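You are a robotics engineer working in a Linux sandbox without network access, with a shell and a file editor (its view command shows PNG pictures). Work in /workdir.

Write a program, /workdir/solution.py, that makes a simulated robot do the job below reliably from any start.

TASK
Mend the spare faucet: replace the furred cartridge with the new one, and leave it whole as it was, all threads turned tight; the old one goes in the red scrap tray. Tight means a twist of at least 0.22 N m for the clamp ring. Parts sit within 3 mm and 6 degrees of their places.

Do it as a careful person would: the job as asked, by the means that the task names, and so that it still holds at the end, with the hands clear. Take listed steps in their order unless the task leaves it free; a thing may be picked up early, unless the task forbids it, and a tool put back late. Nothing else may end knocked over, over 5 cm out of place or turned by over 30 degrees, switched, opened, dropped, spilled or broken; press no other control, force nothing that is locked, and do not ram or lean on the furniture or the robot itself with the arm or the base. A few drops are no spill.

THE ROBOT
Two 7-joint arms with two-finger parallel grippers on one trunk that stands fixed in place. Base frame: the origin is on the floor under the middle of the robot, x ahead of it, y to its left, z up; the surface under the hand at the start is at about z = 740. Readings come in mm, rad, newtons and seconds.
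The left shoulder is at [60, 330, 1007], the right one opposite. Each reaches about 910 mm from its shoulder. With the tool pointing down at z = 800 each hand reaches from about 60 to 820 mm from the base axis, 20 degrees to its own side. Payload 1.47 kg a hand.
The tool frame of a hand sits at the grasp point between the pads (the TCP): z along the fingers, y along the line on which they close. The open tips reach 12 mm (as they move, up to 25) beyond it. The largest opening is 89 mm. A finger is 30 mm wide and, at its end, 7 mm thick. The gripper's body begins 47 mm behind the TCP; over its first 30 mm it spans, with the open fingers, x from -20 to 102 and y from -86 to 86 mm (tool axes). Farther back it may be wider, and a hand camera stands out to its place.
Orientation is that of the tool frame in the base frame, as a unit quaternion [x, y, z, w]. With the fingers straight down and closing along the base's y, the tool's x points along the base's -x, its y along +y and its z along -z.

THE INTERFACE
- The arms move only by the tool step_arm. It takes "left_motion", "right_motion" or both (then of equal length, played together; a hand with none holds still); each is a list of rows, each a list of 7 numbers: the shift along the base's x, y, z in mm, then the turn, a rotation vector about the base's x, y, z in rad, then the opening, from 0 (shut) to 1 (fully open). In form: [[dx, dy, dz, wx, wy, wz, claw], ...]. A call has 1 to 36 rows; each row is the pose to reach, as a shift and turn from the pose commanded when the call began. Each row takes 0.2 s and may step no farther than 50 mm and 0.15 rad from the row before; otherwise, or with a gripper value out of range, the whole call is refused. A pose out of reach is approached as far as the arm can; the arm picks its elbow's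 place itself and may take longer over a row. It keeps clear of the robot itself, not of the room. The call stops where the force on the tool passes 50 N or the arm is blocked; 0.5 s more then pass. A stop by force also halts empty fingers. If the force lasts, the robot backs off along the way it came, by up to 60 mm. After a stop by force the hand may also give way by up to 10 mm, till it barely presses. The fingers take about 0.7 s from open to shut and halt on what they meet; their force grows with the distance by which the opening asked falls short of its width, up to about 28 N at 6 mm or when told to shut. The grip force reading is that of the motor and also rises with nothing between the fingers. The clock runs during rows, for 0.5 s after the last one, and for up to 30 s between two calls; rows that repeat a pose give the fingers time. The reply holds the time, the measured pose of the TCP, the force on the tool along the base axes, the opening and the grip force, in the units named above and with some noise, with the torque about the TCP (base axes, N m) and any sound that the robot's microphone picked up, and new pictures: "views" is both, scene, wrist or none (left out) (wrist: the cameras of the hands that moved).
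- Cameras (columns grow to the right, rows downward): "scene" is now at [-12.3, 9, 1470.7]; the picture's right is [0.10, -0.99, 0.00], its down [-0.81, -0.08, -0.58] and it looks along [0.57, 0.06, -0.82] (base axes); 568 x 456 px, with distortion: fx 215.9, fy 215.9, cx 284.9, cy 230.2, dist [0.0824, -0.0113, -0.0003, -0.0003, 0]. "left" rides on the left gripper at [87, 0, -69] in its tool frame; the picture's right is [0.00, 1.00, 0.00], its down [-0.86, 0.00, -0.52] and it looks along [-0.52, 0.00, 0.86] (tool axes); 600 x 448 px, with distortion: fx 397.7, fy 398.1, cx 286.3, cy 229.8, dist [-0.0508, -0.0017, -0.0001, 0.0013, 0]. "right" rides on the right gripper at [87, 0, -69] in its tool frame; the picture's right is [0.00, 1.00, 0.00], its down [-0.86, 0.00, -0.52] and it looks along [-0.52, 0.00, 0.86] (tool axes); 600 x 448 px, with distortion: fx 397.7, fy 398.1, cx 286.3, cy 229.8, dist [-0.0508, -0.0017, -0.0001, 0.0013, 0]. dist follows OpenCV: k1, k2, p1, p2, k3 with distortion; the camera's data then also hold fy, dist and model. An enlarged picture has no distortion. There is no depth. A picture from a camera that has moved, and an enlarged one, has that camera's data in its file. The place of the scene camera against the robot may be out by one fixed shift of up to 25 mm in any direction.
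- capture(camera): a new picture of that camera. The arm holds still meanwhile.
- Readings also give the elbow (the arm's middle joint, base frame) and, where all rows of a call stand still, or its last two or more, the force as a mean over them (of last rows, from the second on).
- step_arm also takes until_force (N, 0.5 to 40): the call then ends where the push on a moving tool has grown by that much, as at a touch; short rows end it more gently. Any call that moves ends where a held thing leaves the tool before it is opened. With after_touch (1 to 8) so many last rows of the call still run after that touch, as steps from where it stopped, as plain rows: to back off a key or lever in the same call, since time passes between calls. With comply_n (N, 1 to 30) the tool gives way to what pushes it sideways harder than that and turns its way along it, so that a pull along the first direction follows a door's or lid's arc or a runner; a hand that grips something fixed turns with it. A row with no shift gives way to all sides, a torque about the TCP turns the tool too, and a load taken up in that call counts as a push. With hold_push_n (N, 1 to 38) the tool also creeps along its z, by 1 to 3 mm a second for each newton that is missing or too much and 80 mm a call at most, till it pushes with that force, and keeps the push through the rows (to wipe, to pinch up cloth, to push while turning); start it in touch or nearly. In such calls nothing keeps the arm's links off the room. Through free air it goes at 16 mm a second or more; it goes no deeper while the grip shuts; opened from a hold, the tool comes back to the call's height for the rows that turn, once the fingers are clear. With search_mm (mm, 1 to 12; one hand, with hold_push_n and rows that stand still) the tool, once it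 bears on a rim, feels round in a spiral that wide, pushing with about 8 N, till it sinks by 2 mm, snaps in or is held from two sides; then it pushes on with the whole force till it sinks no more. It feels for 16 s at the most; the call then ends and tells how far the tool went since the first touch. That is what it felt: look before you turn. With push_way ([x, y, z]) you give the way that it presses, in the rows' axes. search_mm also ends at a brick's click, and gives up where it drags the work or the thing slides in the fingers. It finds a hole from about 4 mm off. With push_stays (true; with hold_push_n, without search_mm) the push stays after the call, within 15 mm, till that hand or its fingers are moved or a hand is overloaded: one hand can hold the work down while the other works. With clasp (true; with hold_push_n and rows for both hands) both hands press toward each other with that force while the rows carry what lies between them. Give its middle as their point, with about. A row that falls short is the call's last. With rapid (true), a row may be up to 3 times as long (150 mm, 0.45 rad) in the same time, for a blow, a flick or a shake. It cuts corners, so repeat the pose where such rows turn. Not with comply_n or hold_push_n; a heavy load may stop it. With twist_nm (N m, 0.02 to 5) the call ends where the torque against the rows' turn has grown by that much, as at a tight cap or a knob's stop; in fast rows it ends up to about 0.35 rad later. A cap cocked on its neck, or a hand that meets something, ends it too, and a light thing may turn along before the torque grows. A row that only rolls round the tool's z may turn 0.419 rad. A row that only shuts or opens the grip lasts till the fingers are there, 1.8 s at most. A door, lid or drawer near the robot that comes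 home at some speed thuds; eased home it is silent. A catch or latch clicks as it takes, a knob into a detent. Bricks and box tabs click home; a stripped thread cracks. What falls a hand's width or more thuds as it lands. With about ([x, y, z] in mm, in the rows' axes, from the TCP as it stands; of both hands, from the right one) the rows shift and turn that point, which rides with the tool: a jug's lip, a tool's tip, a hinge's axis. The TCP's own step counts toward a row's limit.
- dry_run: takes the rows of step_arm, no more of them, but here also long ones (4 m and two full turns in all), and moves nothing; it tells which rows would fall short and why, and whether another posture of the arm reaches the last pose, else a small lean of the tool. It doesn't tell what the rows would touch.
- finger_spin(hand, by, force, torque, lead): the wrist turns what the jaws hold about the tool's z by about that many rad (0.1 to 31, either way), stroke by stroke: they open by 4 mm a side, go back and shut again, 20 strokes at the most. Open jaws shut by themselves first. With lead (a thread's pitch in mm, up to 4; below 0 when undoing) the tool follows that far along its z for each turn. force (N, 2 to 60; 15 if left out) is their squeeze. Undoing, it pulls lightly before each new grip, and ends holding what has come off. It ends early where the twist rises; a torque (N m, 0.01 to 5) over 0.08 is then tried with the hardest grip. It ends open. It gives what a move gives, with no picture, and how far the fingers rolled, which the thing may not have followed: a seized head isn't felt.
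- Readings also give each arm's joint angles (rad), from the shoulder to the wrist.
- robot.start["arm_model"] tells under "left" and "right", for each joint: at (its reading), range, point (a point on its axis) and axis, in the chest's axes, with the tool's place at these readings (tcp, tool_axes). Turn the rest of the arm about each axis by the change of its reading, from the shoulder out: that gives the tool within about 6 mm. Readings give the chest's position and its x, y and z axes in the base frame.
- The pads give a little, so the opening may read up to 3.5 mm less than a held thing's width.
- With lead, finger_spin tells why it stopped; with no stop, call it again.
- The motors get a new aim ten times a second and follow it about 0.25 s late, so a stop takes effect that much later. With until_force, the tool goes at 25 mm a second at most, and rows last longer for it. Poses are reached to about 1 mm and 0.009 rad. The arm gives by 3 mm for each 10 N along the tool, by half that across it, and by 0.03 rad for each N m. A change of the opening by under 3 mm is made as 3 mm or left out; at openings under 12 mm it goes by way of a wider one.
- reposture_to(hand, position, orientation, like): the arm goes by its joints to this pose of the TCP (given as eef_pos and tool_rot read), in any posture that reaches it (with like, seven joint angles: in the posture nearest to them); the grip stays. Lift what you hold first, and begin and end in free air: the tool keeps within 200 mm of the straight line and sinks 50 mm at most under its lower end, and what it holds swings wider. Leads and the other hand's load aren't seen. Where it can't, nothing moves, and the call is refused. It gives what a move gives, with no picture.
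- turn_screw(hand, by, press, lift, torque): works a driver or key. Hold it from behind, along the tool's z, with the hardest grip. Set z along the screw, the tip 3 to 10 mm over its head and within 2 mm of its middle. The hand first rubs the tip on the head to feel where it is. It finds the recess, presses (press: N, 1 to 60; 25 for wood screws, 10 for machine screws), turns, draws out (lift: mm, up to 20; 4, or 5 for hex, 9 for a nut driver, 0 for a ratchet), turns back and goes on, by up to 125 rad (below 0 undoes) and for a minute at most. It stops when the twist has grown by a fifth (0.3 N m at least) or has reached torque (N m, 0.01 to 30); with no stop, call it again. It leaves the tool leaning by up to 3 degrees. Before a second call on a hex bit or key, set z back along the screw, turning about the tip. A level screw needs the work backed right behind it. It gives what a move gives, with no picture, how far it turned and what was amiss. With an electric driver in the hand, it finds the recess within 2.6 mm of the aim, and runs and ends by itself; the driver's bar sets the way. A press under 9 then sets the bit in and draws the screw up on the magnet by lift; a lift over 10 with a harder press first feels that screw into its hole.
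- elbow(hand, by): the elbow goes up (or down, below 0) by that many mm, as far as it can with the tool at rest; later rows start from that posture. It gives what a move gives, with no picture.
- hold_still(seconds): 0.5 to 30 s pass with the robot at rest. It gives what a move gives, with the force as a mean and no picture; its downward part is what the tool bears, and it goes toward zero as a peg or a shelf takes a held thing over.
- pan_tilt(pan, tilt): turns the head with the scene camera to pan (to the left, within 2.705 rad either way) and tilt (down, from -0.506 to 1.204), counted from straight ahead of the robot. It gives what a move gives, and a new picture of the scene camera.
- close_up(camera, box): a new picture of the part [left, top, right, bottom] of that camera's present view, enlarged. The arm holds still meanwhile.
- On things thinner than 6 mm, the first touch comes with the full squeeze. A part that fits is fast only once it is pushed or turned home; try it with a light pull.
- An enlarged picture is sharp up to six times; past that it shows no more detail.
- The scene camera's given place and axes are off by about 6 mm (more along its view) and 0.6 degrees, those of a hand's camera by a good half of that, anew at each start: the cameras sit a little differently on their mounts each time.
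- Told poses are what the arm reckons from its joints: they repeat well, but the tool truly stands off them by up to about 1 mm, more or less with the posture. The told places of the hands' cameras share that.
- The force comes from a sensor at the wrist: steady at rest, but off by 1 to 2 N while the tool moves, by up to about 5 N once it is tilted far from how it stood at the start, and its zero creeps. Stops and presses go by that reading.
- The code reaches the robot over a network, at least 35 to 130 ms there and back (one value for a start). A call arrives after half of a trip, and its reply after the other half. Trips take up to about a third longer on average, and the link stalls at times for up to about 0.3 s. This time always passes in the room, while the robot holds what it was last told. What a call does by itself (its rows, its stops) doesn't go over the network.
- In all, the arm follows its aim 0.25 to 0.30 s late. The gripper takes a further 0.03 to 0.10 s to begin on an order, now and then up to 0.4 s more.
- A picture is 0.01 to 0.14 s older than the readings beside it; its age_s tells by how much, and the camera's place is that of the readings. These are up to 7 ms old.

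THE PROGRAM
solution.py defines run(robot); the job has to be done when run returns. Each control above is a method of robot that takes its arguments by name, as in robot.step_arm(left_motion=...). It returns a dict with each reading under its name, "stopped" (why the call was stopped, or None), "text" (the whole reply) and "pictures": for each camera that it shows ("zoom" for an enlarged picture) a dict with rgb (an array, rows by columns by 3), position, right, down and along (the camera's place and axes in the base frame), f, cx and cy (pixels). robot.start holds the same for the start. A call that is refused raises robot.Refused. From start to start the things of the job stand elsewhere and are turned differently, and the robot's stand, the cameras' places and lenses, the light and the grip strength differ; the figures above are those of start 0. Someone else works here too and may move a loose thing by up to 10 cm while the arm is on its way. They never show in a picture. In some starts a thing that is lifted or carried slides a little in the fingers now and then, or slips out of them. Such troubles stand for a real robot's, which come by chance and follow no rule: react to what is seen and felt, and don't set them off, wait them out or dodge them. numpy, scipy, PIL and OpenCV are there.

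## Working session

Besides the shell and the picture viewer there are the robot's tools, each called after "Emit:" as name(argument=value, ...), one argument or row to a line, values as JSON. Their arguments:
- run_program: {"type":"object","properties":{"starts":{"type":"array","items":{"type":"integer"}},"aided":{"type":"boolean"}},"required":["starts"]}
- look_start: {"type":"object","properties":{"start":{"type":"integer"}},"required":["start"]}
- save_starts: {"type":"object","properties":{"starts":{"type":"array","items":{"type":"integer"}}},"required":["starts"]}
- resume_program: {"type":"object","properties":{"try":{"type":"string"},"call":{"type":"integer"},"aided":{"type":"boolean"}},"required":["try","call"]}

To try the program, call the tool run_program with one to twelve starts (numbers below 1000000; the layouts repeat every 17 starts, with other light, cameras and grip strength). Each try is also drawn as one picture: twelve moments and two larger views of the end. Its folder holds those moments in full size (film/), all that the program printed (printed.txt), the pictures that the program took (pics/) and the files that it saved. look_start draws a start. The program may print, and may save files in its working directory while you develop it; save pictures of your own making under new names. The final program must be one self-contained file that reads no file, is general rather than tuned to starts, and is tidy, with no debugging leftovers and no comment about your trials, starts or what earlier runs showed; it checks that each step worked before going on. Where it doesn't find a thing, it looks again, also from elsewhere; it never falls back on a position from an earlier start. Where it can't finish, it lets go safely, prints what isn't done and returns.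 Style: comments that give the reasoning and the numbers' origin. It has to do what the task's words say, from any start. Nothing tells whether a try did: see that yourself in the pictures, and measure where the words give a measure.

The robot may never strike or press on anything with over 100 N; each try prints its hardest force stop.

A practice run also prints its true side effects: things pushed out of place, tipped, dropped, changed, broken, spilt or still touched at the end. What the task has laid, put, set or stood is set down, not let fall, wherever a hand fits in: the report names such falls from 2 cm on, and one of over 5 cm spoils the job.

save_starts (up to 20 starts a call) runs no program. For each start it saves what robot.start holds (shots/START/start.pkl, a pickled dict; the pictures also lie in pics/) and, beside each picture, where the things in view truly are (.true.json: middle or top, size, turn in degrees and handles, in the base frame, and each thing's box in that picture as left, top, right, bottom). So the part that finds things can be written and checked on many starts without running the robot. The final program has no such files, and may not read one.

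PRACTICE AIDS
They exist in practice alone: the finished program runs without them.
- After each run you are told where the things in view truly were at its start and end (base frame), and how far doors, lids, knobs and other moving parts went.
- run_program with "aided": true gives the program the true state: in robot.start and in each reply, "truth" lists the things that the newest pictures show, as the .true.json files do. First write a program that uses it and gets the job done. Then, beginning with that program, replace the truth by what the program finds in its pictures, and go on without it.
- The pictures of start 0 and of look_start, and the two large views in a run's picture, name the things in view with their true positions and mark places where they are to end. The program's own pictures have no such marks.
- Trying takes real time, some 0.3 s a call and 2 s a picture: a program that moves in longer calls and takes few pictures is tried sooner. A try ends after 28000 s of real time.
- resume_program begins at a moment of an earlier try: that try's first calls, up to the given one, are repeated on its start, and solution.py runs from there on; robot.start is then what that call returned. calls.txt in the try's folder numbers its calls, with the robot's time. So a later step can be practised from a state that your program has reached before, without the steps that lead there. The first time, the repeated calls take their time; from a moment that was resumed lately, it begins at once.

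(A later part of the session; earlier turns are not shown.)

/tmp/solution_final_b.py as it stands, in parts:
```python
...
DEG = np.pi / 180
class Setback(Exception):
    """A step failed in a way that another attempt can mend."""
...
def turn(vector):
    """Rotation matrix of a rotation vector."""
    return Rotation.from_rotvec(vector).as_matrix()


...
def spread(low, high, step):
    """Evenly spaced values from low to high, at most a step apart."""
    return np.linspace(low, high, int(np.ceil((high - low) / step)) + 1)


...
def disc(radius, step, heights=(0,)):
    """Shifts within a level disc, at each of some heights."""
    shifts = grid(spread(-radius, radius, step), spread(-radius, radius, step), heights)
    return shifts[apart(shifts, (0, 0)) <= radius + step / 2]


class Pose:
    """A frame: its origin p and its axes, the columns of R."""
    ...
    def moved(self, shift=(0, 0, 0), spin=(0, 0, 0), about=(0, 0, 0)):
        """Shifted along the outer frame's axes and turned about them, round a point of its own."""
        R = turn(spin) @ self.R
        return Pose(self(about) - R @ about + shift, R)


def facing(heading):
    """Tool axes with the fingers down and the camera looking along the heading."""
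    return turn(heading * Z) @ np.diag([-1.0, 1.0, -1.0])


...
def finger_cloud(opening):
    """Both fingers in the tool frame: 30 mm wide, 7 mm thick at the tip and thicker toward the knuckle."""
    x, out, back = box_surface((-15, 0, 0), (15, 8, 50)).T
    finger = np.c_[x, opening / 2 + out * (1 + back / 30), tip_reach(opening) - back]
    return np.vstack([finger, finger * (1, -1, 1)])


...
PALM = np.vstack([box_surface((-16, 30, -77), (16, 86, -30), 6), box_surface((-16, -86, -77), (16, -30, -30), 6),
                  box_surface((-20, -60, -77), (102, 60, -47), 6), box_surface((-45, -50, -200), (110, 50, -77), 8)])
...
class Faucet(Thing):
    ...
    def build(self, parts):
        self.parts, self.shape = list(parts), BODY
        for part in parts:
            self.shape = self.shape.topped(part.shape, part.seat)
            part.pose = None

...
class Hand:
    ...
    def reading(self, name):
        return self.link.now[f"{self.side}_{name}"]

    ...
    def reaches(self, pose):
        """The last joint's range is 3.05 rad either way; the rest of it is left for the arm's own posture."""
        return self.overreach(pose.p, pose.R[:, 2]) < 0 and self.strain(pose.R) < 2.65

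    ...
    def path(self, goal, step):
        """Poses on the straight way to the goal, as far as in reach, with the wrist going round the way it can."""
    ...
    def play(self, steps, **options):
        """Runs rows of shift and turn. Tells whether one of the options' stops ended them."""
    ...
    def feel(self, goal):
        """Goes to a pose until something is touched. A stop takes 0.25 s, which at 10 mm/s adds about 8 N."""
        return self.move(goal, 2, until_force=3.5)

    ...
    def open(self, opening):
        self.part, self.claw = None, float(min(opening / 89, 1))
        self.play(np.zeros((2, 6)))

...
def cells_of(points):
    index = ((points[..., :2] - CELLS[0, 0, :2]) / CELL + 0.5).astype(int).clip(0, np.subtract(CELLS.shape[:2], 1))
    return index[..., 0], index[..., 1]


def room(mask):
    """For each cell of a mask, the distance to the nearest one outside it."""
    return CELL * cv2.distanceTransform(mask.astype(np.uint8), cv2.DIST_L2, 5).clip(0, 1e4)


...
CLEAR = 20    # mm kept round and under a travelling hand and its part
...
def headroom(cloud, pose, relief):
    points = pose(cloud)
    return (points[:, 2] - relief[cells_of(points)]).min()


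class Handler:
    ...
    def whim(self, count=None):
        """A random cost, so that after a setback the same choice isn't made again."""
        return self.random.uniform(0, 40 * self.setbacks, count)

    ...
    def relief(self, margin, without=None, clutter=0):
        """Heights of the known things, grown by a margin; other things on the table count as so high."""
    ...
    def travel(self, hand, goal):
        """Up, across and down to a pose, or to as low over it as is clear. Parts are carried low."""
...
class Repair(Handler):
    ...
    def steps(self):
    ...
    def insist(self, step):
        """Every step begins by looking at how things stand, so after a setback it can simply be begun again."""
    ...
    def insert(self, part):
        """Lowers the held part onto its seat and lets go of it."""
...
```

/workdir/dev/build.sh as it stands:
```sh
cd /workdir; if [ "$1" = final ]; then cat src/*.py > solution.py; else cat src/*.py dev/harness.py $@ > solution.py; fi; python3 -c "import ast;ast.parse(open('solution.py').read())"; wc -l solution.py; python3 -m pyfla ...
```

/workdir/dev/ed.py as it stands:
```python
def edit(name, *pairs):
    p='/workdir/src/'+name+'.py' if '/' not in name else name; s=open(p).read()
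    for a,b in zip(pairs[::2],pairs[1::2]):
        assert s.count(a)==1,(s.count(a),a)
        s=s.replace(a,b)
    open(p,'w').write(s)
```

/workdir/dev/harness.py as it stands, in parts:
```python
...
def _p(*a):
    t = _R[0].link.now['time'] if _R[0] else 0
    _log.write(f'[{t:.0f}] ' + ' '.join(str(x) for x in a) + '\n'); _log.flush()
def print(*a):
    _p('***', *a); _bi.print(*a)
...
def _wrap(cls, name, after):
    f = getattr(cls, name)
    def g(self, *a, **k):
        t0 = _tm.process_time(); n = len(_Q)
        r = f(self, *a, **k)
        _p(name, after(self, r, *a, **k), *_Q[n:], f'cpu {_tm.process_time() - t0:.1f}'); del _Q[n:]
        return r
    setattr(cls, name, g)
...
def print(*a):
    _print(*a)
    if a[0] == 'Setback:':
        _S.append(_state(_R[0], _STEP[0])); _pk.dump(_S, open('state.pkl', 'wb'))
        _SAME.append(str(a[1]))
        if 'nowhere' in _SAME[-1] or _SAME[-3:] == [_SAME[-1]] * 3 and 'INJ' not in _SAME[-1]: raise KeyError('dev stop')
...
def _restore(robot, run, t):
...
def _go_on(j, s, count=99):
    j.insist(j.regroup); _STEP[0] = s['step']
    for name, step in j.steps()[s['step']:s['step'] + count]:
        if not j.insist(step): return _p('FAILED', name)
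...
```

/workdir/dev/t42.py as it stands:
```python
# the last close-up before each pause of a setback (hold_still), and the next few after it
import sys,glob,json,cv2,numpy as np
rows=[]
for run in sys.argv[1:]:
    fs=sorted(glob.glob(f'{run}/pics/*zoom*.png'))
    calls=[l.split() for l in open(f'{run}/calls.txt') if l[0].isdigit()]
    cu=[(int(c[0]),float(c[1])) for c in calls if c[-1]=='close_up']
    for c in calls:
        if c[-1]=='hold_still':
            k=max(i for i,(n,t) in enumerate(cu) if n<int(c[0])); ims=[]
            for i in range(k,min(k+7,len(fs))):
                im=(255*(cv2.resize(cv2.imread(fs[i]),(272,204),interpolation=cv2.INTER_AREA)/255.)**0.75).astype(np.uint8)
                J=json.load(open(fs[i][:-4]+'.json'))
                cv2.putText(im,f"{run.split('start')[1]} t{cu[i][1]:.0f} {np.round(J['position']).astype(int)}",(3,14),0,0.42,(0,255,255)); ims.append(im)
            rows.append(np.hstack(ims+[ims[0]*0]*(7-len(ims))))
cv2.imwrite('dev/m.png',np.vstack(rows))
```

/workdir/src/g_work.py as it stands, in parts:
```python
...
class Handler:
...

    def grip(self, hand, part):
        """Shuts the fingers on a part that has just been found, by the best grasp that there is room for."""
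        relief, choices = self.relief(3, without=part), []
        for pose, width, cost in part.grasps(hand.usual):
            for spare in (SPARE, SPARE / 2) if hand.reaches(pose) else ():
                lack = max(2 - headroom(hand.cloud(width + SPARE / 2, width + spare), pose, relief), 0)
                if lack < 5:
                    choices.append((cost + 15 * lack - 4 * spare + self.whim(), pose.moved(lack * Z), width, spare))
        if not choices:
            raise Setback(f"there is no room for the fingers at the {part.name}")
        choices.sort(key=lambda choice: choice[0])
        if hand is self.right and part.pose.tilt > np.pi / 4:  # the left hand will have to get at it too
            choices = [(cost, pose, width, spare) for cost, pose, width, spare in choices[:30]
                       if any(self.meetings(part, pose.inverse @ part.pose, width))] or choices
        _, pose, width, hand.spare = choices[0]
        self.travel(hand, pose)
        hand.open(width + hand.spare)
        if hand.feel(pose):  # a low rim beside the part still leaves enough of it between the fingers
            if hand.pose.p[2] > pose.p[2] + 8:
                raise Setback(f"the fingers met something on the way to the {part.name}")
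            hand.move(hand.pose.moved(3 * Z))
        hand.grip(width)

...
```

Emit:
run_program(
  starts=[81001,81002,81003,81004,81005,81006,81007,81008,81009,81010,81011,81012],
)

```text
start 81001: the program ran to its end; ended at 639 s after 354 calls; force stops 0; side effects: none; picture: runs/052_start81001/film.png
truly, at the start (base frame, mm): spare faucet middle [677.0, -117.0, 790.0], turned -89.0 degrees; new cartridge middle [567.0, -293.0, 783.0], turned -87.0 degrees; dome cover middle [677.0, -82.0, 844.0], turned -89.0 degrees; faucet lever middle [677.0, -115.0, 878.0], turned -89.0 degrees; scrap tray top [682.0, 264.0, 744.0], turned -90.0 degrees
truly, at the end (base frame, mm): spare faucet middle [677.0, -117.0, 790.0], turned -89.0 degrees; new cartridge middle [677.0, -82.0, 845.0], turned -82.0 degrees; dome cover middle [677.0, -82.0, 844.0], turned -89.0 degrees; faucet lever middle [677.0, -115.0, 878.0], turned -90.0 degrees; furred cartridge middle [681.0, 263.0, 783.0], turned -90.0 degrees; scrap tray top [682.0, 264.0, 744.0], turned -90.0 degrees; white parts tray middle [579.0, -333.0, 747.0], turned -87.0 degrees

start 81002: the program ran to its end; ended at 650 s after 358 calls; force stops 0; side effects: none; picture: runs/052_start81002/film.png
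truly, at the start (base frame, mm): spare faucet middle [605.0, -43.0, 790.0], turned -89.0 degrees; new cartridge middle [617.0, -303.0, 783.0], turned -81.0 degrees; dome cover middle [605.0, -8.0, 844.0], turned -89.0 degrees; faucet lever middle [605.0, -41.0, 878.0], turned -89.0 degrees; scrap tray top [572.0, 290.0, 744.0], turned -88.0 degrees
truly, at the end (base frame, mm): spare faucet middle [605.0, -43.0, 790.0], turned -89.0 degrees; new cartridge middle [605.0, -8.0, 845.0], turned -81.0 degrees; dome cover middle [605.0, -8.0, 844.0], turned -83.0 degrees; faucet lever middle [605.0, -41.0, 878.0], turned -90.0 degrees; furred cartridge middle [573.0, 289.0, 783.0], turned -89.0 degrees; scrap tray top [572.0, 290.0, 744.0], turned -88.0 degrees
Setback: the clamp ring slipped out of the fingers

start 81003: the program ran to its end; ended at 626 s after 339 calls; force stops 0; side effects: none; picture: runs/052_start81003/film.png
truly, at the start (base frame, mm): spare faucet middle [506.0, -87.0, 790.0], turned -89.0 degrees; new cartridge middle [514.0, -325.0, 783.0], turned -72.0 degrees; dome cover middle [505.0, -52.0, 844.0], turned -89.0 degrees; faucet lever middle [506.0, -85.0, 878.0], turned -89.0 degrees; scrap tray top [453.0, 263.0, 744.0], turned -82.0 degrees; white parts tray middle [536.0, -360.0, 747.0], turned -72.0 degrees; red scrap tray middle [453.0, 263.0, 755.0], turned -82.0 degrees
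truly, at the end (base frame, mm): spare faucet middle [506.0, -87.0, 790.0], turned -89.0 degrees; new cartridge middle [505.0, -52.0, 845.0], turned -73.0 degrees; dome cover middle [505.0, -52.0, 844.0], turned -90.0 degrees; faucet lever middle [505.0, -85.0, 878.0], turned -90.0 degrees; furred cartridge middle [452.0, 265.0, 783.0], turned -84.0 degrees; scrap tray top [453.0, 263.0, 744.0], turned -82.0 degrees; white parts tray middle [536.0, -360.0, 747.0], turned -72.0 degrees; red scrap tray middle [453.0, 263.0, 755.0], turned -82.0 degrees

start 81004: the program ran to its end; ended at 593 s after 333 calls; force stops 0; side effects: none; picture: runs/052_start81004/film.png
truly, at the start (base frame, mm): spare faucet middle [453.0, -99.0, 790.0], turned -104.0 degrees; new cartridge middle [395.0, -355.0, 783.0], turned -84.0 degrees; dome cover middle [461.0, -65.0, 844.0], turned -104.0 degrees; faucet lever middle [453.0, -97.0, 878.0], turned -104.0 degrees; scrap tray top [489.0, 258.0, 744.0], turned -106.0 degrees; white parts tray middle [409.0, -394.0, 747.0], turned -84.0 degrees; red scrap tray middle [489.0, 258.0, 755.0], turned -106.0 degrees
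truly, at the end (base frame, mm): spare faucet middle [453.0, -99.0, 790.0], turned -103.0 degrees; dome cover middle [461.0, -64.0, 844.0], turned -106.0 degrees; faucet lever middle [453.0, -97.0, 878.0], turned -103.0 degrees; furred cartridge middle [488.0, 255.0, 783.0], turned -102.0 degrees; scrap tray top [489.0, 258.0, 744.0], turned -106.0 degrees; white parts tray middle [409.0, -394.0, 747.0], turned -84.0 degrees; red scrap tray middle [489.0, 258.0, 755.0], turned -106.0 degrees

start 81005: the program ran to its end; ended at 601 s after 331 calls; force stops 0; side effects: none; picture: runs/052_start81005/film.png
truly, at the start (base frame, mm): spare faucet middle [504.0, -70.0, 790.0], turned -104.0 degrees; new cartridge middle [416.0, -245.0, 783.0], turned -85.0 degrees; dome cover middle [513.0, -36.0, 844.0], turned -104.0 degrees; faucet lever middle [504.0, -68.0, 878.0], turned -104.0 degrees; scrap tray top [521.0, 313.0, 744.0], turned -81.0 degrees; white parts tray middle [430.0, -284.0, 747.0], turned -85.0 degrees; red scrap tray middle [521.0, 313.0, 755.0], turned -81.0 degrees; faucet leaflet middle [777.0, 7.0, 873.0], turned -81.0 degrees
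truly, at the end (base frame, mm): spare faucet middle [504.0, -70.0, 790.0], turned -104.0 degrees; dome cover middle [513.0, -36.0, 844.0], turned -106.0 degrees; faucet lever middle [504.0, -67.0, 878.0], turned -105.0 degrees; furred cartridge middle [521.0, 311.0, 783.0], turned -103.0 degrees; scrap tray top [521.0, 313.0, 744.0], turned -81.0 degrees; white parts tray middle [430.0, -284.0, 747.0], turned -85.0 degrees; red scrap tray middle [521.0, 313.0, 755.0], turned -81.0 degrees

start 81006: the program ran to its end; ended at 637 s after 338 calls; force stops 0; side effects: none; picture: runs/052_start81006/film.png
truly, at the start (base frame, mm): spare faucet middle [538.0, -4.0, 790.0], turned -65.0 degrees; new cartridge middle [538.0, -235.0, 783.0], turned -128.0 degrees; dome cover middle [523.0, 27.0, 844.0], turned -65.0 degrees; faucet lever middle [537.0, -3.0, 878.0], turned -65.0 degrees; scrap tray top [524.0, 364.0, 744.0], turned -83.0 degrees
truly, at the end (base frame, mm): spare faucet middle [538.0, -4.0, 790.0], turned -65.0 degrees; new cartridge middle [523.0, 28.0, 845.0], turned -129.0 degrees; dome cover middle [523.0, 27.0, 844.0], turned -68.0 degrees; faucet lever middle [537.0, -3.0, 878.0], turned -66.0 degrees; furred cartridge middle [524.0, 364.0, 783.0], turned -65.0 degrees; scrap tray top [524.0, 364.0, 744.0], turned -83.0 degrees; red scrap tray middle [524.0, 364.0, 755.0], turned -83.0 degrees; white parts tray middle [521.0, -273.0, 747.0], turned -128.0 degrees

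start 81007: the program ran to its end; ended at 612 s after 335 calls; force stops 0; side effects: none; picture: runs/052_start81007/film.png
truly, at the start (base frame, mm): spare faucet middle [630.0, -94.0, 790.0], turned -91.0 degrees; new cartridge middle [593.0, -342.0, 783.0], turned -105.0 degrees; dome cover middle [631.0, -59.0, 844.0], turned -91.0 degrees; faucet lever middle [630.0, -92.0, 878.0], turned -91.0 degrees; scrap tray top [681.0, 249.0, 744.0], turned -90.0 degrees
truly, at the end (base frame, mm): spare faucet middle [630.0, -94.0, 790.0], turned -91.0 degrees; new cartridge middle [631.0, -59.0, 845.0], turned -104.0 degrees; dome cover middle [631.0, -59.0, 844.0], turned -91.0 degrees; faucet lever middle [630.0, -92.0, 878.0], turned -92.0 degrees; furred cartridge middle [681.0, 247.0, 783.0], turned -91.0 degrees; scrap tray top [681.0, 249.0, 744.0], turned -90.0 degrees; white parts tray middle [592.0, -383.0, 747.0], turned -105.0 degrees

start 81008: the program ran to its end; ended at 648 s after 330 calls; force stops 0; side effects: none; picture: runs/052_start81008/film.png
truly, at the start (base frame, mm): spare faucet middle [584.0, -50.0, 790.0], turned -81.0 degrees; new cartridge middle [574.0, -243.0, 783.0], turned -76.0 degrees; dome cover middle [578.0, -15.0, 844.0], turned -81.0 degrees; faucet lever middle [583.0, -48.0, 878.0], turned -81.0 degrees; scrap tray top [573.0, 314.0, 744.0], turned -83.0 degrees
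truly, at the end (base frame, mm): spare faucet middle [584.0, -50.0, 790.0], turned -81.0 degrees; new cartridge middle [579.0, -15.0, 845.0], turned -75.0 degrees; dome cover middle [578.0, -15.0, 844.0], turned -81.0 degrees; faucet lever middle [583.0, -48.0, 878.0], turned -82.0 degrees; furred cartridge middle [571.0, 317.0, 783.0], turned -80.0 degrees; scrap tray top [573.0, 314.0, 744.0], turned -83.0 degrees; red scrap tray middle [573.0, 314.0, 755.0], turned -83.0 degrees

start 81009: the program ran to its end; ended at 618 s after 346 calls; force stops 0; side effects: none; picture: runs/052_start81009/film.png
truly, at the start (base frame, mm): spare faucet middle [609.0, -63.0, 790.0], turned -83.0 degrees; new cartridge middle [542.0, -270.0, 783.0], turned -98.0 degrees; dome cover middle [604.0, -28.0, 844.0], turned -83.0 degrees; faucet lever middle [608.0, -61.0, 878.0], turned -83.0 degrees; scrap tray top [583.0, 308.0, 744.0], turned -89.0 degrees; red scrap tray middle [583.0, 308.0, 755.0], turned -89.0 degrees
truly, at the end (base frame, mm): spare faucet middle [609.0, -63.0, 790.0], turned -83.0 degrees; dome cover middle [604.0, -28.0, 844.0], turned -82.0 degrees; faucet lever middle [609.0, -60.0, 878.0], turned -81.0 degrees; furred cartridge middle [583.0, 307.0, 783.0], turned -80.0 degrees; scrap tray top [583.0, 308.0, 744.0], turned -89.0 degrees; white parts tray middle [546.0, -311.0, 747.0], turned -98.0 degrees

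start 81010: the program ran to its end; ended at 656 s after 367 calls; force stops 0; side effects: none; picture: runs/052_start81010/film.png
truly, at the start (base frame, mm): spare faucet middle [552.0, -102.0, 790.0], turned -93.0 degrees; new cartridge middle [493.0, -356.0, 783.0], turned -78.0 degrees; dome cover middle [554.0, -67.0, 844.0], turned -93.0 degrees; faucet lever middle [553.0, -100.0, 878.0], turned -93.0 degrees; scrap tray top [506.0, 246.0, 744.0], turned -89.0 degrees; red scrap tray middle [506.0, 246.0, 755.0], turned -89.0 degrees
truly, at the end (base frame, mm): spare faucet middle [552.0, -102.0, 790.0], turned -93.0 degrees; dome cover middle [554.0, -67.0, 844.0], turned -97.0 degrees; faucet lever middle [552.0, -100.0, 878.0], turned -94.0 degrees; furred cartridge middle [506.0, 246.0, 783.0], turned -87.0 degrees; scrap tray top [506.0, 246.0, 744.0], turned -89.0 degrees; white parts tray middle [511.0, -394.0, 747.0], turned -78.0 degrees; red scrap tray middle [506.0, 246.0, 755.0], turned -89.0 degrees
Setback: the clamp ring slipped out of the fingers

start 81011: the program ran to its end; ended at 633 s after 337 calls; force stops 0; side effects: none; picture: runs/052_start81011/film.png
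truly, at the start (base frame, mm): spare faucet middle [637.0, -112.0, 790.0], turned -94.0 degrees; new cartridge middle [677.0, -338.0, 783.0], turned -90.0 degrees; dome cover middle [640.0, -77.0, 844.0], turned -94.0 degrees; faucet lever middle [637.0, -110.0, 878.0], turned -94.0 degrees; scrap tray top [682.0, 249.0, 744.0], turned -100.0 degrees
truly, at the end (base frame, mm): spare faucet middle [637.0, -112.0, 790.0], turned -94.0 degrees; new cartridge middle [639.0, -76.0, 845.0], turned -89.0 degrees; dome cover middle [639.0, -77.0, 844.0], turned -95.0 degrees; faucet lever middle [638.0, -110.0, 878.0], turned -93.0 degrees; furred cartridge middle [681.0, 248.0, 783.0], turned -94.0 degrees; scrap tray top [682.0, 249.0, 744.0], turned -100.0 degrees

start 81012: the program ran to its end; ended at 937 s after 433 calls; force stops 0; side effects: none; picture: runs/052_start81012/film.png
truly, at the start (base frame, mm): spare faucet middle [479.0, -39.0, 790.0], turned -95.0 degrees; new cartridge middle [475.0, -272.0, 783.0], turned -101.0 degrees; dome cover middle [482.0, -4.0, 844.0], turned -95.0 degrees; faucet lever middle [479.0, -37.0, 878.0], turned -95.0 degrees; scrap tray top [533.0, 299.0, 744.0], turned -95.0 degrees; white parts tray middle [477.0, -314.0, 747.0], turned -101.0 degrees
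truly, at the end (base frame, mm): spare faucet middle [479.0, -39.0, 790.0], turned -95.0 degrees; new cartridge middle [483.0, -4.0, 845.0], turned -101.0 degrees; dome cover middle [482.0, -4.0, 844.0], turned -96.0 degrees; faucet lever middle [733.0, -240.0, 755.0], turned -21.0 degrees; furred cartridge middle [534.0, 298.0, 783.0], turned -96.0 degrees; scrap tray top [533.0, 299.0, 744.0], turned -95.0 degrees; white parts tray middle [477.0, -314.0, 747.0], turned -101.0 degrees; red scrap tray middle [533.0, 299.0, 755.0], turned -95.0 degrees
Setback: the lever slipped out of the fingers
Setback: there is no room for the fingers at the lever
Setback: there is no room for the fingers at the lever
Setback: there is no room for the fingers at the lever
Setback: there is no room for the fingers at the lever
Setback: there is no room for the fingers at the lever
Setback: there is no room for the fingers at the lever
Not done: fit the lever; see that the furred cartridge is still in the tray; take the hands away
```

View /workdir/runs/052_start81012/film.png

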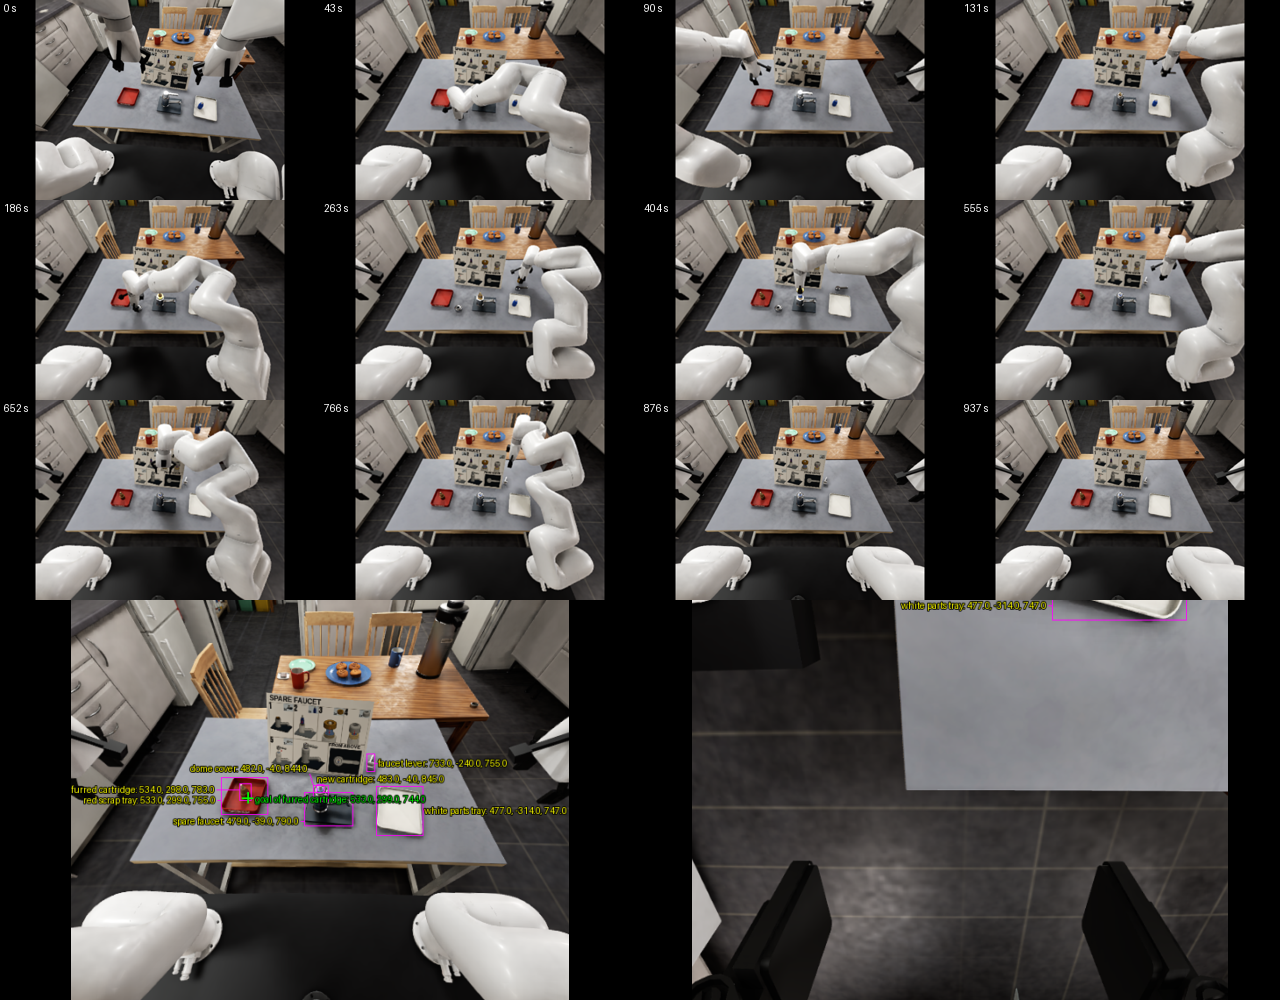

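```bash
cd /workdir; python dev/t42.py runs/052_start81012; python - <<'E'
import cv2
im=cv2.imread('dev/m.png'); cv2.imwrite('dev/m.png',im[:204*3])
E
grep -n hold_still runs/052_start81012/calls.txt; sed -n 285,345p runs/052_start81012/calls.txt | tr '\n' ';'; sed -n 150,185p src/b_shape.py
```

```text
310:310 553.9 s hold_still
364:364 769.3 s hold_still
377:377 801.7 s hold_still
390:390 833.0 s hold_still
403:403 864.3 s hold_still
416:416 896.2 s hold_still
285 512.7 s step_arm;286 514.0 s step_arm;287 515.2 s step_arm;288 516.6 s step_arm;289 517.9 s step_arm;290 519.9 s step_arm;291 522.5 s step_arm;292 525.7 s step_arm;293 527.0 s step_arm;294 527.9 s step_arm;295 529.2 s step_arm;296 530.2 s step_arm;297 530.2 s close_up;298 531.4 s step_arm;299 534.1 s step_arm;300 535.8 s step_arm;301 535.8 s close_up;302 538.4 s step_arm;303 539.7 s step_arm;304 544.1 s step_arm;305 545.5 s step_arm;306 547.3 s step_arm;307 548.3 s step_arm;308 549.0 s step_arm;309 551.4 s step_arm;310 553.9 s hold_still;311 555.1 s step_arm;312 558.3 s step_arm;313 561.0 s step_arm;314 562.1 s pan_tilt;315 566.5 s step_arm;316 568.1 s step_arm;317 572.0 s step_arm;318 572.1 s close_up;319 575.1 s step_arm;320 575.2 s close_up;321 592.6 s step_arm;322 593.8 s step_arm;323 593.9 s close_up;324 610.7 s step_arm;325 612.0 s step_arm;326 613.0 s pan_tilt;327 620.8 s step_arm;328 620.8 s close_up;329 634.4 s close_up;330 635.2 s close_up;331 635.9 s close_up;332 639.7 s step_arm;333 639.7 s close_up;334 652.4 s close_up;335 654.5 s step_arm;336 657.6 s step_arm;337 657.7 s close_up;338 669.2 s close_up;339 671.4 s close_up;340 676.5 s step_arm;341 677.5 s step_arm;342 677.6 s close_up;343 689.4 s close_up;344 690.9 s close_up;345 696.1 s step_arm;

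@lru_cache(maxsize=None)
def finger_cloud(opening):
    """Both fingers in the tool frame: 30 mm wide, 7 mm thick at the tip and thicker toward the knuckle."""
    x, out, back = box_surface((-15, 0, 0), (15, 8, 50)).T
    finger = np.c_[x, opening / 2 + out * (1 + back / 30), tip_reach(opening) - back]
    return np.vstack([finger, finger * (1, -1, 1)])


# The rest of the hand, from the robot's description: the two linkages, the body, then camera and wrist.
PALM = np.vstack([box_surface((-16, 30, -77), (16, 86, -30), 6), box_surface((-16, -86, -77), (16, -30, -30), 6),
                  box_surface((-20, -60, -77), (102, 60, -47), 6), box_surface((-45, -50, -200), (110, 50, -77), 8)])
```

View /workdir/dev/m.png

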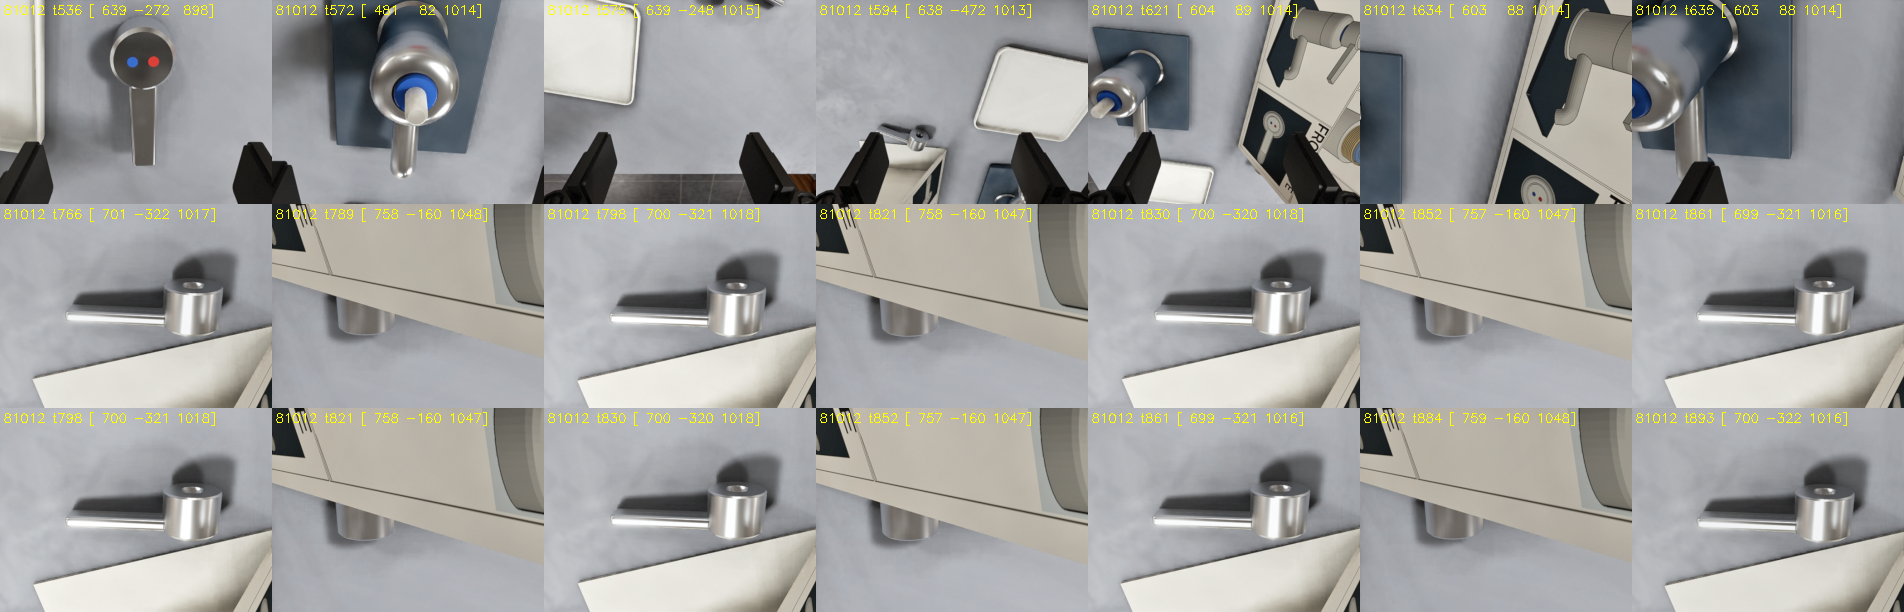

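```bash
cd /workdir; cat > dev/x7.py <<'E'
def experiment(robot):
    j = Repair(robot)
    for name, step in j.steps()[:2]: j.insist(step)
    print('Setback:', 'dump')
E
python - <<'E'
import sys; sys.path.insert(0,'dev'); from ed import edit
edit('g_work','''    def grip(self, hand, part):
        """Shuts''','''    def drag(self, hand, part):
        """Presses the shut fingers on a part and draws it by up to 50 mm to where there is more room."""
        bench, cloud = self.bench, part.pose(part.shape.cloud)
        top = cloud[cloud[:, 2] > cloud[:, 2].max() - 0.5].mean(axis=0)
        near, wide = self.relief(3, without=part), self.relief(CLEAR, without=part)
        gaps, shifts = room(bench.table & (near < cloud[:, 2].min() + 5)), disc(50, 10)
        on_the_way = [cells_of(cloud[::20] + share * shifts[:, None]) for share in (0.3, 0.6, 1)]
        gains = sum(gaps[cells].min(axis=1) for cells in on_the_way) + 60 * bench.free[on_the_way[-1]].mean(axis=1)
        shift, shut, choices = shifts[np.argmax(gains + self.whim(len(shifts)) / 10)], hand.cloud(0), []
        for heading, lean in product(spread(0, 2 * np.pi, 30 * DEG), disc(45, 15) * DEG):
            R = turn(lean) @ facing(heading)
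            tips = finger_cloud(0) @ R.T
            pose = Pose(top - tips[tips[:, 2] < tips[:, 2].min() + 1].mean(axis=0), R)
            if all(hand.reaches(each) and headroom(shut, each, near) > 2 for each in (pose, pose.moved(shift))):
                choices.append((max(-headroom(PALM, pose, wide), 0) + 50 * np.linalg.norm(lean) + self.whim(), pose))
        if choices:
            pose = min(choices, key=lambda choice: choice[0])[1]
            self.travel(hand, hand.pose)
            hand.open(0)
            self.travel(hand, pose)
            if hand.feel(pose.moved(-6 * Z)) and hand.pose.p[2] < pose.p[2] + 6:
                hand.play(np.outer(spread(0, 1, 0.07)[1:], np.r_[shift, 0, 0, 0]), hold_push_n=5, push_way=[0, 0, -1])
                part.pose = part.pose.moved(shift)

    def grip(self, hand, part):
        """Shuts''','''        if not choices:
            raise Setback(f"there is no room for the fingers at the {part.name}")''','''        if not choices:
            self.drag(hand, part)
            raise Setback(f"there was no room for the fingers at the {part.name}")''')
E
cat >> dev/harness.py <<'E'
_wrap(Handler, 'drag', lambda s, r, h, p: f'{h.side} {p.name} hand {h.pose.p} hd {h.heading / DEG:.0f} z {h.pose.R[:, 2]} F {h.reading("ft_force")} part {p.pose.p}')
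E
bash dev/build.sh dev/x7.py
```

```text
1703 solution.py
```

Emit:
run_program(
  starts=[81012],
  aided=true,
)

```text
start 81012: the program ran to its end; ended at 94 s after 41 calls; force stops 0; side effects: none; picture: runs/053_start81012/film.png
truly, at the start (base frame, mm): spare faucet middle [479.0, -39.0, 790.0], turned -95.0 degrees; new cartridge middle [475.0, -272.0, 783.0], turned -101.0 degrees; dome cover middle [482.0, -4.0, 844.0], turned -95.0 degrees; faucet lever middle [479.0, -37.0, 878.0], turned -95.0 degrees; scrap tray top [533.0, 299.0, 744.0], turned -95.0 degrees; white parts tray middle [477.0, -314.0, 747.0], turned -101.0 degrees
truly, at the end (base frame, mm): spare faucet middle [479.0, -39.0, 790.0], turned -95.0 degrees; new cartridge middle [475.0, -272.0, 783.0], turned -101.0 degrees; dome cover middle [482.0, -4.0, 844.0], turned -95.0 degrees; faucet lever middle [479.0, -37.0, 878.0], turned -95.0 degrees; scrap tray top [533.0, 299.0, 744.0], turned -95.0 degrees; red scrap tray middle [533.0, 299.0, 755.0], turned -95.0 degrees; faucet leaflet middle [766.0, 9.0, 873.0], turned -98.0 degrees; white parts tray middle [477.0, -314.0, 747.0], turned -101.0 degrees
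Setback: dump
```

```bash
cd /workdir; cat > dev/x8.py <<'E'
def experiment(robot):
    j, s = _restore(robot, '053_start81012', 0)
    j.faucet.build([j.new, j.ring, j.dome]); j.old.pose = None
    j.lever.spot = np.array([733., -240, 755]); s['step'] = 12
    _p([n for n, _ in j.steps()][12])
    _go_on(j, s, 1)
E
bash dev/build.sh dev/x8.py
```

```text
1705 solution.py
```

Emit:
resume_program(
  try="052_start81012",
  call=364,
  aided=true,
)

```text
start 81012: the program ran to its end; ended at 827 s after 25 calls; force stops 0; side effects: none; picture: runs/054_start81012/film.png
truly, at the start (base frame, mm): spare faucet middle [479.0, -39.0, 790.0], turned -95.0 degrees; new cartridge middle [475.0, -272.0, 783.0], turned -101.0 degrees; dome cover middle [482.0, -4.0, 844.0], turned -95.0 degrees; faucet lever middle [479.0, -37.0, 878.0], turned -95.0 degrees; scrap tray top [533.0, 299.0, 744.0], turned -95.0 degrees; white parts tray middle [477.0, -314.0, 747.0], turned -101.0 degrees
truly, at the end (base frame, mm): spare faucet middle [479.0, -39.0, 790.0], turned -95.0 degrees; new cartridge middle [483.0, -4.0, 845.0], turned -101.0 degrees; dome cover middle [482.0, -4.0, 844.0], turned -96.0 degrees; faucet lever middle [733.0, -240.0, 755.0], turned -21.0 degrees; furred cartridge middle [534.0, 298.0, 783.0], turned -96.0 degrees; scrap tray top [533.0, 299.0, 744.0], turned -95.0 degrees; red scrap tray middle [533.0, 299.0, 755.0], turned -95.0 degrees; faucet leaflet middle [766.0, 9.0, 873.0], turned -98.0 degrees; white parts tray middle [477.0, -314.0, 747.0], turned -101.0 degrees
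```

```bash
cd /workdir; r=$(ls -d runs/054*); echo $r; cut -c1-210 $r/log.txt
```

```text
runs/054_start81012
[769] see that the furred cartridge is still in the tray
[788] confirm scrap tray True [534.3 299.  739.6] err [ 1.3  0.  -0.4] yaw 0.1 q [ 0.3  0.1 -0.2] 0.81/326 0.92/326 cpu 0.4
[796] confirm faucet True [482.5  -3.7 739.6] err [ 0.3  0.5 -0.5] tilt 0.0/0 yaw -0.3 q [0.4 0.2 0.3] 0.62/790 cpu 0.5
[801] search furred cartridge at [1020.5  -57.8] 1 False  cpu 4.4
[809] search furred cartridge at [1020.5  -57.8] 2 False  cpu 4.7
[821] search furred cartridge at [567.6 318. ] 1 True err [ 0.7  0.4 -0.2] tilt 0.0/0 0.64/293 cpu 5.3
[827] confirm furred cartridge True [534.2 299.  743.5] err [ 0.2  1.  -0.5] tilt 0.0/0 q [ 0.3  0.1 -0.2] 0.64/296 cpu 0.2
[827] END cpu 19.928164356
```

```bash
cd /workdir; sed -i 's/= 12$/= 11/; s/\[12\]/[11]/' dev/x8.py; bash dev/build.sh dev/x8.py
```

```text
1705 solution.py
```

Emit:
resume_program(
  try="052_start81012",
  call=364,
  aided=true,
)

```text
start 81012: the program ran to its end; ended at 1236 s after 155 calls; force stops 0; side effects: spare lever is still touched; picture: runs/055_start81012/film.png
truly, at the start (base frame, mm): spare faucet middle [479.0, -39.0, 790.0], turned -95.0 degrees; new cartridge middle [475.0, -272.0, 783.0], turned -101.0 degrees; dome cover middle [482.0, -4.0, 844.0], turned -95.0 degrees; faucet lever middle [479.0, -37.0, 878.0], turned -95.0 degrees; scrap tray top [533.0, 299.0, 744.0], turned -95.0 degrees; white parts tray middle [477.0, -314.0, 747.0], turned -101.0 degrees
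truly, at the end (base frame, mm): spare faucet middle [479.0, -39.0, 790.0], turned -95.0 degrees; new cartridge middle [483.0, -4.0, 845.0], turned -101.0 degrees; dome cover middle [482.0, -4.0, 844.0], turned -96.0 degrees; faucet lever middle [707.0, -306.0, 754.0], turned -17.0 degrees; furred cartridge middle [534.0, 298.0, 783.0], turned -96.0 degrees; scrap tray top [533.0, 299.0, 744.0], turned -95.0 degrees; white parts tray middle [477.0, -314.0, 747.0], turned -101.0 degrees; faucet leaflet middle [766.0, 9.0, 873.0], turned -98.0 degrees; red scrap tray middle [533.0, 299.0, 755.0], turned -95.0 degrees
Setback: there was no room for the fingers at the lever
Setback: there was no room for the fingers at the lever
Setback: there was no room for the fingers at the lever
EXC 
  File "solution.py", line 1677, in print
    if 'nowhere' in _SAME[-1] or _SAME[-3:] == [_SAME[-1]] * 3 and 'INJ' not in _SAME[-1]: raise KeyError('dev stop')
                                                                                           ^^^^^^^^^^^^^^^^^^^^^^^^^^
KeyError: 'dev stop'
```

```bash
cd /workdir; r=$(ls -d runs/055*); echo $r; cut -c1-210 $r/log.txt
```

```text
runs/055_start81012
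[769] fit the lever
[789] confirm faucet True [482.2  -3.5 739.6] err [ 0.   0.6 -0.4] tilt 0.0/0 yaw -0.3 q [0.4 0.2 0.3] 0.64/782 cpu 0.5
[794] search lever at [ 733. -240.] 1 False  0.33/265!c0.00 0.16/261!c0.00 cpu 14.6
[816] search lever at [ 733. -240.] -1 False  0.27/321!c0.00 0.18/395!c0.00 cpu 12.5
[843] search lever at [602.3 -23.1] 1 False  0.16/386!c0.00 cpu 12.4
[858] search lever at [602.3 -23.1] 2 False  0.38/180!c0.08 0.25/230!c0.01 cpu 14.0
[877] search lever at [ 711.8 -240.8] 1 False  0.37/296!c0.00 0.27/156!c0.00 cpu 14.0
[895] search lever at [ 711.8 -240.8] 2 True err [-1.1 -1.5 10.8] tilt 93.0/89 yaw -0.4 0.40/314 cpu 11.3
[918] confirm lever True [ 696.  -241.6  758.5] err [-1.4 -0.5 -0.5] tilt 90.0/89 yaw -0.4 q [ 0.4  0.9 -0.6] 0.34/171!c0.00 0.58/403 0.62/397 cpu 1.8
[943] drag right lever hand [ 681.7 -277.4  783.3] hd -300 z [-0.   0.5 -0.9] F [0.4, -0.4, -0.8] part [ 676.  -291.6  758.5] cpu 0.3
[943] *** Setback: there was no room for the fingers at the lever
[978] confirm lever False   q [ 0.6  1.  -0.9] 0.10/283!c0.00 0.15/390!c0.00 cpu 1.3
[988] confirm faucet True [482.6  -4.  739.6] err [ 0.3  0.2 -0.4] tilt 0.0/0 yaw -0.2 q [ 1.1  0.3 -0.5] 0.60/784 cpu 0.5
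[992] search lever at [ 711.6 -290.5] 1 False  0.33/306!c0.00 0.26/381!c0.00 cpu 14.4
[1014] search lever at [ 711.6 -290.5] -1 False  cpu 12.7
[1042] search lever at [602.6 -22.8] 1 False  0.21/386!c0.00 cpu 13.6
[1059] search lever at [602.6 -22.8] 2 False  0.25/318!c0.03 0.32/182!c0.07 0.28/284!c0.03 cpu 16.3
[1080] search lever at [ 713.3 -240.2] 1 False  0.33/150!c0.00 0.18/278!c0.00 cpu 14.4
[1098] search lever at [ 713.3 -240.2] 2 True err [ 0.4 -0.6 10.7] tilt 93.4/89 yaw 3.8 0.43/319 cpu 13.9
[1124] confirm lever True [ 697.6 -239.8  758.5] err [-0.8 -1.  -0.5] tilt 90.0/89 yaw 0.5 q [ 0.3  0.9 -0.4] 0.53/76!c0.00 0.60/398 0.60/400 cpu 2.0
[1148] drag right lever hand [ 681.6 -285.8  790.3] hd -270 z [ 0.2  0.7 -0.7] F [1.0, -0.1, -0.8] part [ 677.6 -289.8  758.5] cpu 0.3
[1148] *** Setback: there was no room for the fingers at the lever
[1183] confirm lever False   q [ 0.5  0.9 -0.6] 0.15/385!c0.01 0.12/304!c0.00 cpu 1.5
[1193] confirm faucet True [482.5  -4.3 739.6] err [ 0.3 -0.1 -0.4] tilt 0.0/0 yaw -0.3 q [ 0.7  0.2 -0.1] 0.60/775 cpu 0.5
[1198] search lever at [ 713.2 -290. ] 1 True err [-0.3 -0.6 -0.4] tilt 0.0/0 yaw -0.8 0.74/450 cpu 15.7
[1214] confirm lever True [ 693.1 -249.6  739.6] err [-0.3 -0.  -0.4] tilt 0.0/0 yaw -0.6 q [ 0.2  0.8 -0.2] 0.84/453 cpu 1.6
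[1236] drag right lever hand [ 674.7 -295.5  795.4] hd -300 z [ 0.5  0.3 -0.8] F [2.7, 1.3, 4.6] part [ 673.1 -299.6  739.6] cpu 0.3
[1236] *** Setback: there was no room for the fingers at the lever
[1236] EXC Traceback (most recent call last):
  File "solution.py", line 1340, in insist
    step()
    ~~~~^^
  File "solution.py", line 1544, in mount
    self.fetch(self.right, part, self.holds_well)
    ~~~~~~~~~~^^^^^^^^^^^^^^^^^^^^^^^^^^^^^^^^^^^
  File "solution.py", line 1451, in fetch
    holder = self.take(hand, part)
  File "solution.py", line 1435, in take
    self.grip(hand, part)
    ~~~~~~~~~^^^^^^^^^^^^
  File "solution.py", line 1599, in g
    r = f(self, *a, **k)
  File "solution.py", line 1177, in grip
    raise Setback(f"there was no room for the fingers at the {part.name}")
<run_path>.Setback: there was no room for the fingers at the lever

During handling of the above exception, another exception occurred:

Traceback (most recent call last):
  File "solution.py", line 1649, in run
    (globals().get('experiment') or _run)(robot)
    ~~~~~~~~~~~~~~~~~~~~~~~~~~~~~~~~~~~~~^^^^^^^
  File "solution.py", line 1705, in experiment
    _go_on(j, s, 1)
    ~~~~~~^^^^^^^^^
  File "solution.py", line 1693, in _go_on
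    if not j.insist(step): return _p('FAILED', name)
           ~~~~~~~~^^^^^^
  File "solution.py", line 1668, in _ins
    r = _insist(self, step); _STEP[0] += 1
  File "solution.py", line 1343, in insist
    print("Setback:", setback)
    ~~~~~^^^^^^^^^^^^^^^^^^^^^
  File "solution.py", line 1677, in print
    if 'nowhere' in _SAME[-1] or _SAME[-3:] == [_SAME[-1]] * 3 and 'INJ' not in _SAME[-1]: raise KeyError('dev stop')
                                                                                           ^^^^^^^^^^^^^^^^^^^^^^^^^^
KeyError: 'dev stop'

[1236] END cpu 209.184107715
```

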